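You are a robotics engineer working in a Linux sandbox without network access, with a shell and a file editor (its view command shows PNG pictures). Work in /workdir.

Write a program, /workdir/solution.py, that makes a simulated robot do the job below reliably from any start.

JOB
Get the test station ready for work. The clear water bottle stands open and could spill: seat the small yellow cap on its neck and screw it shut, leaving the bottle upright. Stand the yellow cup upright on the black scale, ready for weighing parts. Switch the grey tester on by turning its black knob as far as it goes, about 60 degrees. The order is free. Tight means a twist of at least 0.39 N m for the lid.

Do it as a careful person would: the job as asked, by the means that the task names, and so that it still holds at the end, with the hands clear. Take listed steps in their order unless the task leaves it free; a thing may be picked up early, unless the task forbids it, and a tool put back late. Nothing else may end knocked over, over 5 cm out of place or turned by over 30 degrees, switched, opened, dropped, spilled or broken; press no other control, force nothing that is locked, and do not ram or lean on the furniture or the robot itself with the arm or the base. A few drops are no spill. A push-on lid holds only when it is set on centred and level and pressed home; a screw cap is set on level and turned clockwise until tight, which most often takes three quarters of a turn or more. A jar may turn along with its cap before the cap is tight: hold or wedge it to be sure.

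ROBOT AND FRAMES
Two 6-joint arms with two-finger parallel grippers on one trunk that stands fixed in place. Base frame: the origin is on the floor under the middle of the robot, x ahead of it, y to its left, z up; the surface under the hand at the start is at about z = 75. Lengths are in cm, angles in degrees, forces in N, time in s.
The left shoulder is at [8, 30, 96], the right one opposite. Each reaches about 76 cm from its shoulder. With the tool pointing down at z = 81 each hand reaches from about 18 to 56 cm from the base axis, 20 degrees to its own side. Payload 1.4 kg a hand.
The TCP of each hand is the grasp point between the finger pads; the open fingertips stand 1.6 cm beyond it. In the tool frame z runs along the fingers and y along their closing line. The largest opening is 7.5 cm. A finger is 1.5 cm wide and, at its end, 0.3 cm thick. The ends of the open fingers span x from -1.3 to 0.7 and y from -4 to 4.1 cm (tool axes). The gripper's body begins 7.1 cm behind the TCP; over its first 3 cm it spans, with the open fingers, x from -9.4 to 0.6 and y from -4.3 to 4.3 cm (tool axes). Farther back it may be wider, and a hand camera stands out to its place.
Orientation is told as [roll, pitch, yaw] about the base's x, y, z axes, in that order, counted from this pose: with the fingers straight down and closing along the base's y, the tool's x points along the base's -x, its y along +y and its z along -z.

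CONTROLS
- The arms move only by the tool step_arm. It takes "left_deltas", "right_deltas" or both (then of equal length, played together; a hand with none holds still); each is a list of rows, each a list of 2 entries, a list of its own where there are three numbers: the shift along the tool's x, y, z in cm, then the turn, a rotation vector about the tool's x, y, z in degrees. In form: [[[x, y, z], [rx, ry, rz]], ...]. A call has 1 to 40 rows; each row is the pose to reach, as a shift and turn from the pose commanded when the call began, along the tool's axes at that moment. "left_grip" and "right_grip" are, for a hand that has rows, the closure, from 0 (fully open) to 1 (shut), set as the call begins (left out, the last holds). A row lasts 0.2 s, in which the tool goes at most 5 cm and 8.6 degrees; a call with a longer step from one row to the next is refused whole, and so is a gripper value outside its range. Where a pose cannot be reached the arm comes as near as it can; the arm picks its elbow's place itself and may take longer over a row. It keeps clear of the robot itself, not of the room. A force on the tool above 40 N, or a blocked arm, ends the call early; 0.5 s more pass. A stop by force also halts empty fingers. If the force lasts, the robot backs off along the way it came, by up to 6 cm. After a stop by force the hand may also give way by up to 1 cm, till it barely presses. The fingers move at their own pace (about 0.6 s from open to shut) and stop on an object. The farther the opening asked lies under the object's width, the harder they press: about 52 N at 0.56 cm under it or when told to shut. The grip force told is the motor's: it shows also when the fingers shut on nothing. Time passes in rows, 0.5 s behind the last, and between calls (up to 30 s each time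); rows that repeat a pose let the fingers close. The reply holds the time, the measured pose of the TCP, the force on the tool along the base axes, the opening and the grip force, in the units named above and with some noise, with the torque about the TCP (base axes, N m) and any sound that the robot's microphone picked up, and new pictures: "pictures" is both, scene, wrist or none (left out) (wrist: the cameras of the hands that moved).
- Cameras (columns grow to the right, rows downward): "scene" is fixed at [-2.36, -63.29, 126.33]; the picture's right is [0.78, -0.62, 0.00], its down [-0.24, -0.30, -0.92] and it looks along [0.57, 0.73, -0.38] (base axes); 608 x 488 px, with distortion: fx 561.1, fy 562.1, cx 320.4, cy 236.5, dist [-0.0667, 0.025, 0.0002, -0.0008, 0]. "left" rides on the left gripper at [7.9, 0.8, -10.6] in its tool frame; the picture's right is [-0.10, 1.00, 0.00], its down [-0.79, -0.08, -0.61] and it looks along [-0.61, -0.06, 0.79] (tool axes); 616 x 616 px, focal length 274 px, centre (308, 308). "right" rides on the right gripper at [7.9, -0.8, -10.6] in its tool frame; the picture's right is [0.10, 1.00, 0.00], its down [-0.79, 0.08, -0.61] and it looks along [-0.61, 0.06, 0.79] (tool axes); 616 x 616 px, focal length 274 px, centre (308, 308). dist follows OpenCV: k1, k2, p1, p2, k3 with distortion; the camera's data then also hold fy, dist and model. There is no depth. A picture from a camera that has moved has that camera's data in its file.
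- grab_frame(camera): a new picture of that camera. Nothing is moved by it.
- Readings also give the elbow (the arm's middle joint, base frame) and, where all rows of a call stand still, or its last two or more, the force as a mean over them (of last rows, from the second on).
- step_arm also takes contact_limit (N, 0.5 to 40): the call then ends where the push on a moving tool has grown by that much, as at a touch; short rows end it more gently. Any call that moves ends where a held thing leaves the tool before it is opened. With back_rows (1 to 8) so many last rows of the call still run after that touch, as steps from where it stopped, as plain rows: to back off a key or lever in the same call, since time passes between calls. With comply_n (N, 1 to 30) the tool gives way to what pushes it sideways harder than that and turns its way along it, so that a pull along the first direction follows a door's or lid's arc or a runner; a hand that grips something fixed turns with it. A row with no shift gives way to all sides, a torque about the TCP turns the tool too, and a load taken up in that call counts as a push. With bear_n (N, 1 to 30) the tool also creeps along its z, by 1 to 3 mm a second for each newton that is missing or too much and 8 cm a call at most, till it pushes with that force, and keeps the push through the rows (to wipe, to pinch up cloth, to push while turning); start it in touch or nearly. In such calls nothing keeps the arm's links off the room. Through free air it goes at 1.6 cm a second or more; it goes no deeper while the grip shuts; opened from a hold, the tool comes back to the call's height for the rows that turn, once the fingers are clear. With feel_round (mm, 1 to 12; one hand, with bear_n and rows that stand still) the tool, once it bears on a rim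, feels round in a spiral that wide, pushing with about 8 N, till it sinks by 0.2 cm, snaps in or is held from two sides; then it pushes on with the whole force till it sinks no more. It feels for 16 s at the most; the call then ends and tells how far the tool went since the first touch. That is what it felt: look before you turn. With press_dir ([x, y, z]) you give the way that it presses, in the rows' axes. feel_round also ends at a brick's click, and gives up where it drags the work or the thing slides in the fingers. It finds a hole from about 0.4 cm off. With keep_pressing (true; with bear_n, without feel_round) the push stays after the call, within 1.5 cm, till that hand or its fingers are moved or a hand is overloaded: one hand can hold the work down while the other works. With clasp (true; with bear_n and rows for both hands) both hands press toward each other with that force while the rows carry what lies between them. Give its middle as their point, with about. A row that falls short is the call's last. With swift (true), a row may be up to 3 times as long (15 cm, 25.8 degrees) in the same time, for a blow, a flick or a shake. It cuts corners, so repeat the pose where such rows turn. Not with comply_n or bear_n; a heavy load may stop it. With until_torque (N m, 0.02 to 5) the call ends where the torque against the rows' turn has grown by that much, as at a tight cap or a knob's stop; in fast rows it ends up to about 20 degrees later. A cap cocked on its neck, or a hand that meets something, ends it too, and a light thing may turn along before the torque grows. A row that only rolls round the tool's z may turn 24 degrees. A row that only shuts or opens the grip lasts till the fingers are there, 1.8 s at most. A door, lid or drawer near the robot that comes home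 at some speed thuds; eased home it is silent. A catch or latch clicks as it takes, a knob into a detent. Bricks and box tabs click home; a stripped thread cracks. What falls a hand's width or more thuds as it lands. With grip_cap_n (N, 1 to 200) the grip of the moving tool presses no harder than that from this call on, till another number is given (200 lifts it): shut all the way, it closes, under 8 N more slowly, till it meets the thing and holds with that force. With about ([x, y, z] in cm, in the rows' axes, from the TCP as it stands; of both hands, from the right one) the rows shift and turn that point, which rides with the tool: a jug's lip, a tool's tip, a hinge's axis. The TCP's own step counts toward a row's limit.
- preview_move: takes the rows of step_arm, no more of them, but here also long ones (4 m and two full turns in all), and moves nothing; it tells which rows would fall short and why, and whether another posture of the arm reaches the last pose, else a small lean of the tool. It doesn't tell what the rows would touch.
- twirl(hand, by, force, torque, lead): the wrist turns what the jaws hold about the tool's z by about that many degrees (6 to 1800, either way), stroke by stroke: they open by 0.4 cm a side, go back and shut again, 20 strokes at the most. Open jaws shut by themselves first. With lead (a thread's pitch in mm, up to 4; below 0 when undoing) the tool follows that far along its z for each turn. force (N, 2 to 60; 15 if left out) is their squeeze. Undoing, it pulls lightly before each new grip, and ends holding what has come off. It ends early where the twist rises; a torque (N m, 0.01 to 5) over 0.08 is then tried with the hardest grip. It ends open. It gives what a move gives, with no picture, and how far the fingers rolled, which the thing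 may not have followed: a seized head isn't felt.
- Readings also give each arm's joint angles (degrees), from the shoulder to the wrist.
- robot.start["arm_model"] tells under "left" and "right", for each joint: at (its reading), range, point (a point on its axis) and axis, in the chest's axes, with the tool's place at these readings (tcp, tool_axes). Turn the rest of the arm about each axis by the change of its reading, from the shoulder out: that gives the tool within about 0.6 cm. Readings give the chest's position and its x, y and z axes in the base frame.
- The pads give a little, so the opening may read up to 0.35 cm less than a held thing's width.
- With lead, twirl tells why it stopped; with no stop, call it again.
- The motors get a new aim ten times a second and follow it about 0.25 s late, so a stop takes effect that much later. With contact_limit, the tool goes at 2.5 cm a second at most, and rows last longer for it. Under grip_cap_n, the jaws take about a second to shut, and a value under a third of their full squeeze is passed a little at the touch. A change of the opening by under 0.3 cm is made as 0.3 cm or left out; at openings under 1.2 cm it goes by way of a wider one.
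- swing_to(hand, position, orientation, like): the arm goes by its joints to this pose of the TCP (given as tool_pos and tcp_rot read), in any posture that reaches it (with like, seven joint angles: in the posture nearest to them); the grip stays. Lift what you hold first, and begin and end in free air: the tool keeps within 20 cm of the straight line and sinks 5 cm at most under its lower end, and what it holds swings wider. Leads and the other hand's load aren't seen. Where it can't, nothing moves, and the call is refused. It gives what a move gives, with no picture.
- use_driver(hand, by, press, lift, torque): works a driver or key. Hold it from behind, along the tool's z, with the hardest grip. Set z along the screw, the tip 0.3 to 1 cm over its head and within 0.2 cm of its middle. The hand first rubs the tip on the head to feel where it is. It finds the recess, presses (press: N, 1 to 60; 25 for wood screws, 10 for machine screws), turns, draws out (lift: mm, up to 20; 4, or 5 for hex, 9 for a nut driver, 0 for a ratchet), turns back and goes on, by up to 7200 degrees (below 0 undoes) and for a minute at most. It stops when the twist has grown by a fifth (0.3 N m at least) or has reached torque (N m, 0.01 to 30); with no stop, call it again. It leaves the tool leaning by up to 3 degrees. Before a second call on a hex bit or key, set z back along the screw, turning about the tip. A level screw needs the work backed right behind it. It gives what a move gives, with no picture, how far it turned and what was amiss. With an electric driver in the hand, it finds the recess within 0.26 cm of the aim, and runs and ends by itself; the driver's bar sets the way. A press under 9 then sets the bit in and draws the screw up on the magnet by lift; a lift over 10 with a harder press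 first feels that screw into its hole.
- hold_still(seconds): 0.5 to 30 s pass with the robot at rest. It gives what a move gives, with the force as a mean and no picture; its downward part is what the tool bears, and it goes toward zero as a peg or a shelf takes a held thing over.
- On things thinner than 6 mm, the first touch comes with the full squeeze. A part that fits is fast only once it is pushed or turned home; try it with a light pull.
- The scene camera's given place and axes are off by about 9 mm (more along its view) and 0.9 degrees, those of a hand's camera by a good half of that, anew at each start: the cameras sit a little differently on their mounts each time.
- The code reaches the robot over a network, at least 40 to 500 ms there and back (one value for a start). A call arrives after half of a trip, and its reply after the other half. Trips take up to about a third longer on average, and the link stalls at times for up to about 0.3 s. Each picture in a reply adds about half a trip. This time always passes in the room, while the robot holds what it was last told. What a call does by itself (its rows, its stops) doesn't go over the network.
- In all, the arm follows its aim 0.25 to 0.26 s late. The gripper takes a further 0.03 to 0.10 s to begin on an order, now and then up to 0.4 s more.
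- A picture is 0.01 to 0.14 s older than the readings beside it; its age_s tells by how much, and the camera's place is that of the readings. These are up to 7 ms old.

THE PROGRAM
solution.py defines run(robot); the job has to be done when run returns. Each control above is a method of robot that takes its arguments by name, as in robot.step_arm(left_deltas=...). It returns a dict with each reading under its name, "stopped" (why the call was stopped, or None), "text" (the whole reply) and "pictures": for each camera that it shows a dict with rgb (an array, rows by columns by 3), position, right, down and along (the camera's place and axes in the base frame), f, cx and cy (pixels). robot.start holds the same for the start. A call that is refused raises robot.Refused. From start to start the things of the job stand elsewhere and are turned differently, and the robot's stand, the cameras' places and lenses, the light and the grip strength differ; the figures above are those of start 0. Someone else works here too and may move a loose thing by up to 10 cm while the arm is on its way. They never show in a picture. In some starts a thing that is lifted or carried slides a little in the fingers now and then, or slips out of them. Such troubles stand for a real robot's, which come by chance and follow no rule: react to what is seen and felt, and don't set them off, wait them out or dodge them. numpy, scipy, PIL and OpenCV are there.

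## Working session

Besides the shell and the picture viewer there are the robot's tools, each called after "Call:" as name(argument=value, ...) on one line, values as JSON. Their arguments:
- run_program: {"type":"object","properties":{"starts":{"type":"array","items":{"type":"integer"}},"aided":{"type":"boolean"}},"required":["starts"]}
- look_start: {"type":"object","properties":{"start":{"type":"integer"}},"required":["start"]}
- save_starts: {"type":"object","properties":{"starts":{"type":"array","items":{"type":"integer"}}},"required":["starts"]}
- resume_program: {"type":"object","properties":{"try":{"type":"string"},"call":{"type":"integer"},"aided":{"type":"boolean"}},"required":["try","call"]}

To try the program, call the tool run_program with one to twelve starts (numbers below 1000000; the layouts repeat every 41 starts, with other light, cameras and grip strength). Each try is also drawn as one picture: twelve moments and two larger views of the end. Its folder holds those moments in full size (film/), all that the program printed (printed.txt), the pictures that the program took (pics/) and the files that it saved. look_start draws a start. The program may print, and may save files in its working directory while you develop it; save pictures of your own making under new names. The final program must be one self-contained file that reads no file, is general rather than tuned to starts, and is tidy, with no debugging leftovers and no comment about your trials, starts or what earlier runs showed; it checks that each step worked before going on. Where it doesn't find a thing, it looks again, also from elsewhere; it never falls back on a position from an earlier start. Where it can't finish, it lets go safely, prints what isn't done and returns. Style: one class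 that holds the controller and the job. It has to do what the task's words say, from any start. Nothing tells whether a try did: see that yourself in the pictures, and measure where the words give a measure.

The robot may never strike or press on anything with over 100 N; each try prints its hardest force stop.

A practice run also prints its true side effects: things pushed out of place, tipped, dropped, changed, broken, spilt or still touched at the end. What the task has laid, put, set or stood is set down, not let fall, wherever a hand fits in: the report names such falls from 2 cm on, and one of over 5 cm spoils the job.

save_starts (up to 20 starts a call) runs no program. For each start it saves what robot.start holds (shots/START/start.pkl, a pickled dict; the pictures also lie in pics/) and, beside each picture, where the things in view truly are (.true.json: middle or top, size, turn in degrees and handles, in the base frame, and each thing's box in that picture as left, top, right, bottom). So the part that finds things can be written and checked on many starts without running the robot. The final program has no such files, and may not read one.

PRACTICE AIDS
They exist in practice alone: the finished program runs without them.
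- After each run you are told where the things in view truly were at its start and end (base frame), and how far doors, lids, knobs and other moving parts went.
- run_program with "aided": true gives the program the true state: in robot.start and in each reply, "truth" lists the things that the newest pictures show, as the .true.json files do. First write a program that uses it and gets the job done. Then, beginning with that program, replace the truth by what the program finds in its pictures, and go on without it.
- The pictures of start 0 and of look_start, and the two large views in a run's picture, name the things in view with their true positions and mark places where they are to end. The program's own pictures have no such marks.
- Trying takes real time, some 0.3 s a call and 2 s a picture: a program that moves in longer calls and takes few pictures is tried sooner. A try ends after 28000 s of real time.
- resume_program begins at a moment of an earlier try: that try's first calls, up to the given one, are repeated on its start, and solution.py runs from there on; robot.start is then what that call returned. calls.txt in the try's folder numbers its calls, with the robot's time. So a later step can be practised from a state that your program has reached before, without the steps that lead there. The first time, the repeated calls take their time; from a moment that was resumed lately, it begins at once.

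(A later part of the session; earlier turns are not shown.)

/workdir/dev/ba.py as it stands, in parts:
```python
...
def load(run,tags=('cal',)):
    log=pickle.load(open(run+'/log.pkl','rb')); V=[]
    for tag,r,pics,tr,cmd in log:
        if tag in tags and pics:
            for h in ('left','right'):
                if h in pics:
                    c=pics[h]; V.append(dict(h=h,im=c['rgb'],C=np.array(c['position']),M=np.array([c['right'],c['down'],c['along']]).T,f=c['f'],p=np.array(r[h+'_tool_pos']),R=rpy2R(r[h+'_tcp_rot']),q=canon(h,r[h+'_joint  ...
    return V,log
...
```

Call:
run_program(starts=[2])

```text
start 2: the program ran to its end; ended at 46 s after 22 calls; force stops 0; side effects: none; picture: runs/008_start2/film.png
truly, at the start (base frame, cm): plastic cup middle [30.3, -9.5, 80.0], turned -174.0 degrees; bench scale pan top [62.8, -23.2, 76.8], turned -135.0 degrees; tester power knob middle [74.2, -6.6, 79.0], turned to 0.0 degrees (shut 0.0, open 60.0); water bottle middle [50.5, 8.8, 85.6], turned -18.0 degrees; batch card middle [33.9, -32.5, 75.1], turned -131.0 degrees; rubber stamp middle [43.8, -39.6, 78.9], turned -125.0 degrees; test switch lever middle [42.5, -21.2, 75.3], turned to -0.0 degrees (shut 0.0, open 16.0); marker pen middle [49.5, -32.5, 75.9], turned -50.0 degrees; test switch middle [43.5, -20.2, 75.3], turned -135.0 degrees; bench scale tare button middle [51.5, -19.7, 76.9], slid to -0.0 (shut 0.0, open 0.2); sponge middle [38.2, -49.5, 76.6]; ink pad middle [25.3, -42.6, 75.8], turned -135.0 degrees; bench scale middle [61.5, -21.9, 75.9], turned -135.0 degrees; switch wire middle [54.2, -10.7, 75.1]; switch wire middle [52.9, -9.4, 75.1]; lid middle [62.9, 20.5, 75.6], turned -135.0 degrees
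truly, at the end (base frame, cm): plastic cup middle [30.3, -9.5, 80.0], turned -174.0 degrees; tester power knob middle [74.2, -6.6, 79.0], turned to 0.0 degrees (shut 0.0, open 60.0); water bottle middle [50.5, 8.8, 85.6], turned -18.0 degrees; rear wire end of the test switch middle [64.7, -1.4, 75.1], turned 41.0 degrees; front wire end of the test switch middle [62.1, 1.2, 75.1], turned 50.0 degrees; switch wire middle [54.2, -10.7, 75.1]; switch wire middle [52.9, -9.4, 75.1]; bench scale middle [61.5, -21.9, 75.9], turned -135.0 degrees; plug block middle [83.6, 6.6, 75.4], turned -136.0 degrees; plug block middle [81.0, 9.9, 75.4], turned -131.0 degrees; plug block middle [78.1, 12.1, 75.7], turned -136.0 degrees; plug block middle [86.6, 4.2, 75.4], turned -131.0 degrees; bench scale tare button middle [51.5, -19.7, 76.9], slid to -0.0 (shut 0.0, open 0.2); insulating tape middle [86.3, -22.6, 75.9], turned -135.0 degrees; black wire middle [89.5, 11.1, 75.3]; tester cord middle [96.0, -2.2, 75.8]
truly, parts that move: tester power knob turns from 0 (shut) to 60 (open) degrees: 0 at the start, 0 to 0 on the way, 0 at the end; test switch lever turns from 0 (shut) to 16 (open) degrees: -0 at the start, -0 to -0 on the way, -0 at the end; bench scale tare button slides from 0 (shut) to 2 (open) mm: -0 at the start, -0 to -0 on the way, -0 at the end; tenth switch lever turns from 0 (shut) to 16 (open) degrees: -0 at the start, -0 to -0 on the way, -0 at the end; first switch lever turns from 0 (shut) to 16 (open) degrees: -0 at the start, -0 to -0 on the way, -0 at the end
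```

```bash
cd /workdir; python3 - <<'E'
import pickle,cv2,numpy as np,glob
run=sorted(glob.glob('runs/*_start2'))[-1]
log=pickle.load(open(run+'/log.pkl','rb'))
ims=[c['rgb'][::-1,::-1,::-1] for l in log[1:] if l[2] for c in l[2].values() if c['rgb'].shape[0]==616]
ims=[(255*(i/255.)**.75).astype(np.uint8) for i in ims]
while len(ims)%3: ims.append(ims[0]*0)
cv2.imwrite('pics/m1.png',np.vstack([np.hstack(ims[i:i+3]) for i in range(0,len(ims),3)]))
E
```

```text
(no output)
```

View /workdir/pics/m1.png

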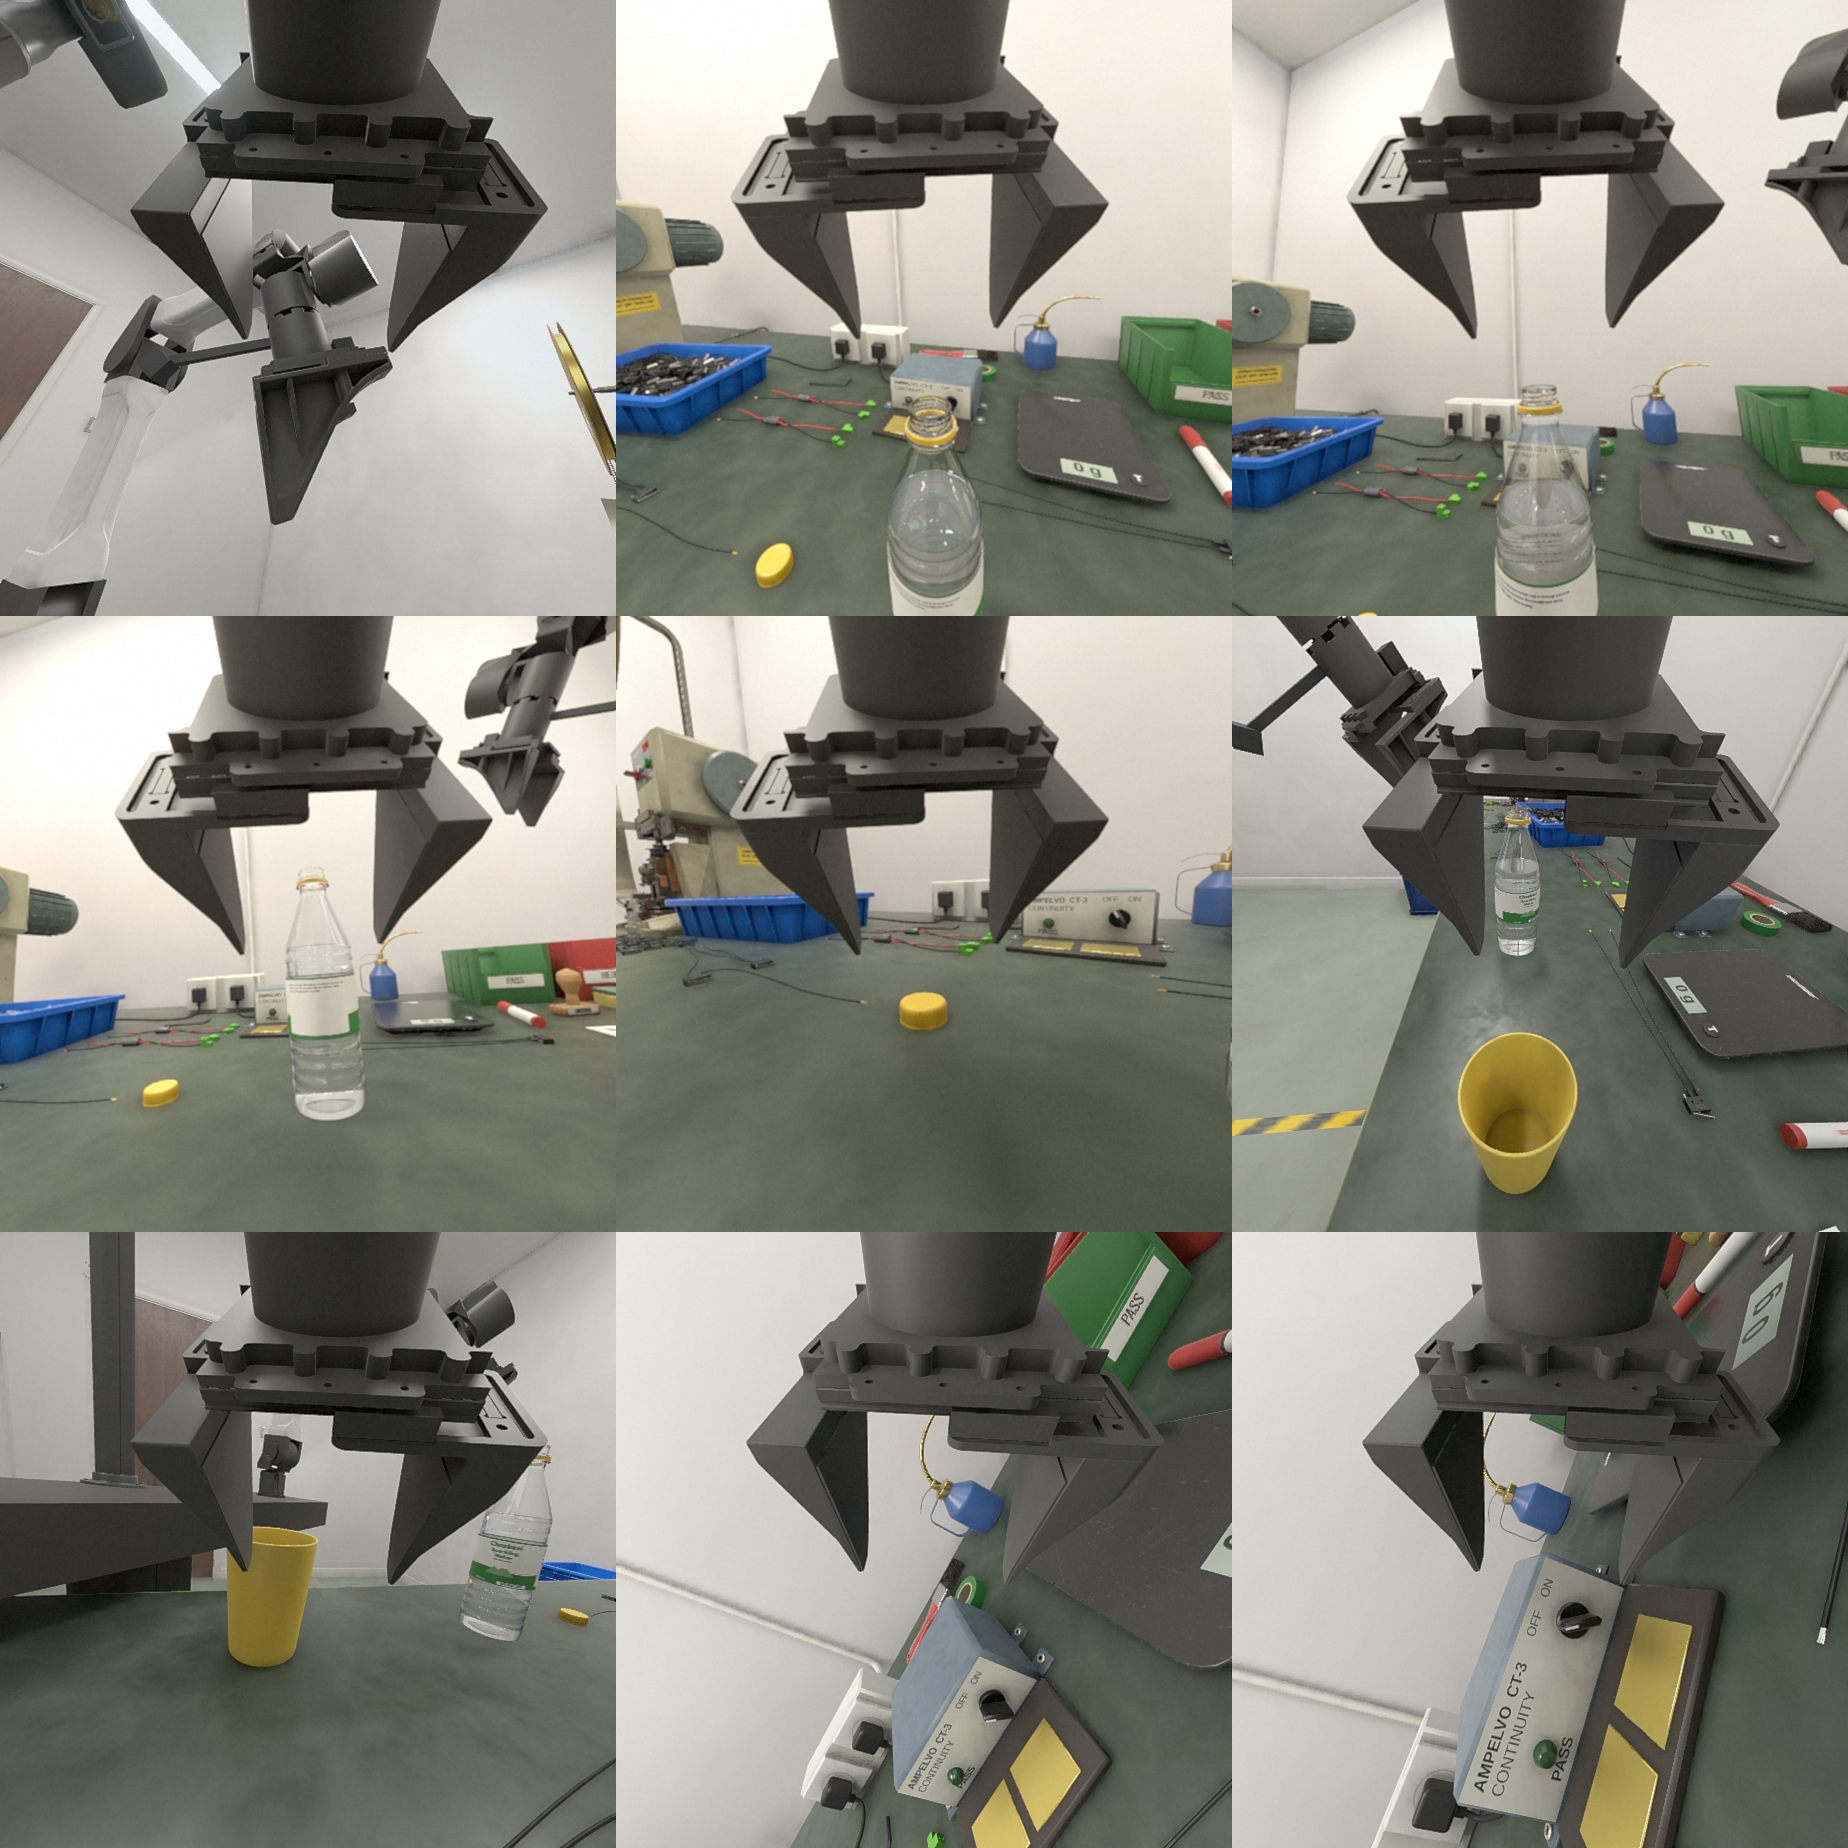

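```bash
cd /workdir; ls; ls dev runs; cat dev/kin.py; cat dev/ex.py; cat solution.py
```

```text
dev
pics
runs
shots
solution.py
start0
dev:
__pycache__
ba.py
ba2.pkl
ba2.py
common.py
errfit.py
ex.py
gripS.npy
grip_model.py
kin.py
mont.py
summ.py

runs:
002_start1
005_start0
006_start10
007_start19
007_start2
008_start2
import numpy as np
from scipy.spatial.transform import Rotation as Rot
R0=np.diag([-1.,1,-1])
def rpy2R(r): return Rot.from_euler('xyz',r,degrees=True).as_matrix()@R0
def R2rpy(R): return Rot.from_matrix(R@R0.T).as_euler('xyz',degrees=True)
def rv(v): return Rot.from_rotvec(np.asarray(v,float),degrees=True).as_matrix()
def torv(R): return Rot.from_matrix(R).as_rotvec(degrees=True)
def fk_model(m,q,chest=(0,0,96)):
    R=np.eye(3);t=np.zeros(3);pts=[]
    for p,a,q0,qi in zip(m['point'],m['axis'],m['at'],q):
        p=np.array(p);a=np.array(a,float)
        pts.append(R@p+t+chest)
        if np.linalg.norm(a)<.5: continue
        Ri=rv(a/np.linalg.norm(a)*(qi-q0))
        t=t+R@(p-Ri@p);R=R@Ri
    return R@np.array(m['tcp'])+t+chest, R@np.array(m['tool_axes']).T, pts
def toolR(yaw,pitch,roll=0):
    "tool leaning by pitch from straight down toward heading yaw, rolled about own z"
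    return rv([0,0,yaw])@rv([0,-pitch,0])@R0@rv([0,0,roll])
SIDE={'left':1,'right':-1}
T0=np.array([[0,0,1.],[0,1,0],[-1,0,0]])
LF=np.hypot(24.5,6); AF=np.degrees(np.arctan2(6,24.5))
def fk(h,q):
    "q canonical: yaw,q2,q4,q5,w,r"
    Z=rv([0,0,q[0]]); b=np.array([6,30*SIDE[h],96.])
    s=b+Z@[2,0,0]; A=Z@rv([0,q[1],0]); e=s+A@[0,0,26.4]
    A=A@rv([0,q[2]-90,0]); j=e+A@[24.5,0,6]
    A=A@rv([0,q[3],0]); w=j+A@[7.4,0,0]
    R=A@rv([0,0,q[4]])@rv([q[5],0,0])@T0
    return w+R@[4.4,0,16.63],R,(s,e,j,w)
def canon(h,ja):
    s=SIDE[h]; return np.array([-s*ja[0],ja[1],ja[3],ja[4],s*(ja[5]-90),-s*ja[6]])
LO=np.array([-148,-88,14,-88,-88,-118]);HI=np.array([148,118,175,88,88,118])
def ik(h,p,R):
    w=np.asarray(p)-R@[4.4,0,16.63]-[6,30*SIDE[h],96]
    yaw=np.degrees(np.arctan2(w[1],w[0]))
    M=rv([0,0,-yaw])@R@T0.T
    th=np.degrees(np.arctan2(-M[2,0],M[0,0])); wy=np.degrees(np.arcsin(np.clip(M[1,0],-1,1)))
    r=np.degrees(np.arctan2(-M[1,2],M[1,1]))
    x=np.hypot(w[0],w[1])-2-7.4*np.cos(np.radians(th)); z=w[2]+7.4*np.sin(np.radians(th))
    d=np.hypot(x,z); c=(d*d-26.4**2-LF**2)/(2*26.4*LF)
    if abs(c)>1: return None
    bend=np.degrees(np.arccos(c))
    q2=np.degrees(np.arctan2(x,z)-np.arctan2(LF*np.sin(np.radians(bend)),26.4+LF*c))
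    q4=bend+AF; q5=(th-q2-q4+90+180)%360-180
    q=np.array([yaw,q2,q4,q5,wy,r])
    return q if np.all(q>=LO) and np.all(q<=HI) else None
import sys,pickle,numpy as np
from kin import *
np.set_printoptions(precision=2,suppress=True,linewidth=200)
def say(*a):
    with open('log.txt','a') as f: print(*a,file=f)
class X:
    def __init__(s,robot):
        s.r=robot; s.last=robot.start; s.log=[]; s.cmd={}
        for h in SIDE: s.cmd[h]=s.meas(h)
        s.keep('start',robot.start)
    def meas(s,h): return np.array(s.last[h+'_tool_pos']),rpy2R(s.last[h+'_tcp_rot'])
    def keep(s,tag,r):
        if 'time_s' in r: s.last=r
        s.log.append((tag,{k:v for k,v in s.last.items() if k not in('pictures',)},r.get('pictures'),r.get('truth'),dict(s.cmd)))
        return r
    def save(s): pickle.dump(s.log,open('log.pkl','wb'))
    def truth(s,n):
        for l in s.log[::-1]:
            for t in l[3] or []:
                if t['name']==n: return t
    def go(s,h,p,R,tag='go',pic=None,step=3.,**kw):
        p=np.array(p,float); p0,R0_=s.cmd[h]
        v=torv(R0_.T@R); d=R0_.T@(p-p0)
        n=int(max(1,np.ceil(np.linalg.norm(d)/step),np.ceil(np.linalg.norm(v)/(step*2))))
        rows=[[list(d*(i+1)/n),list(v*(i+1)/n)] for i in range(n)]
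        return s.rows(h,rows,p,R,tag,pic,**kw)
    def rows(s,h,rows,p,R,tag,pic,**kw):
        if pic: kw['pictures']=pic
        r=s.r.step_arm(**{h+'_deltas':rows},**kw); s.cmd[h]=(p,R); s.keep(tag,r); s.show(h,tag,r); return r
    def show(s,h,tag,r):
        pm,Rm=s.meas(h); p,R=s.cmd[h]
        say(f"{r['time_s']:.1f}",tag,h,pm,'err',pm-p,torv(Rm@R.T),'F',r[h+'_ft_force'],'T',r[h+'_torque'],'gap',r[h+'_finger_gap'],r[h+'_gripper_force'],r['stopped'])
        extra=[l for l in r['text'].split('\n') if not l.startswith(('left_','right_','chest','time_s','left joints','right joints'))]
        if extra: say('    ',extra)
    def jgo(s,h,p,R,tag='jgo',pic=None,**kw):
        p=np.array(p,float); p0,R0_=s.cmd[h]; q0=ik(h,p0,R0_); q1=ik(h,p,R)
        if q1 is None: print('unreachable',tag); return
        n=1
        while True:
            P=[fk(h,q0+(q1-q0)*i/n)[:2] for i in range(n+1)]
            if all(np.linalg.norm(a[0]-b[0])<4 and np.linalg.norm(torv(a[1].T@b[1]))<8 for a,b in zip(P,P[1:])): break
            n+=1
        rows=[[list(R0_.T@(a-p0)),list(torv(R0_.T@b))] for a,b in P[1:]]
        rows.append(rows[-1])
        return s.rows(h,rows,p,R,tag,pic,**kw)
    def shot(s,cam,tag='shot'): return s.keep(tag,s.r.grab_frame(camera=cam))
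import sys; sys.path.insert(0,'/workdir/dev')
from ex import *
def run(robot):
    x=X(robot)
    L='left'; R='right'
    x.go(L,[40,30,97],toolR(0,0)); x.go(R,[40,-30,97],toolR(0,0))
    x.jgo(L,[42,25,106],toolR(0,25)); x.jgo(R,[42,-25,106],toolR(0,25))
    x.jgo(L,[28,16,108],toolR(0,15,0))
    x.jgo(R,[30,2,115],toolR(88,85,0),pic='wrist')
    x.jgo(R,[42,-25,106],toolR(0,25))
    x.jgo(L,[42,25,106],toolR(0,25))
    x.jgo(L,[50.5,9.5,101],toolR(-25,35),tag='cal',pic='wrist')
    x.jgo(L,[46,11.5,99],toolR(-25,55),tag='cal',pic='wrist')
    x.jgo(L,[45,18,99],toolR(-25,55))
    x.jgo(L,[42,16,87],toolR(-35,55),tag='cal',pic='wrist')
    x.jgo(L,[45,22,92],toolR(-10,45))
    x.jgo(L,[61,21,80],toolR(-10,40),tag='cal',pic='wrist')
    x.jgo(L,[45,25,96],toolR(-10,30))
    x.jgo(R,[33,-10,94],toolR(35,15),tag='cal',pic='wrist')
    x.jgo(R,[42,-22,94],toolR(20,30))
    x.jgo(R,[37,-16,86],toolR(110,45),tag='cal',pic='wrist')
    x.jgo(R,[42,-22,96],toolR(20,30))
    x.jgo(R,[64,-10,90],toolR(0,60,80),tag='cal',pic='wrist')
    x.jgo(R,[70.5,-6,81],toolR(-20,65,80),tag='cal',pic='wrist')
    x.shot('scene')
    x.save()
```

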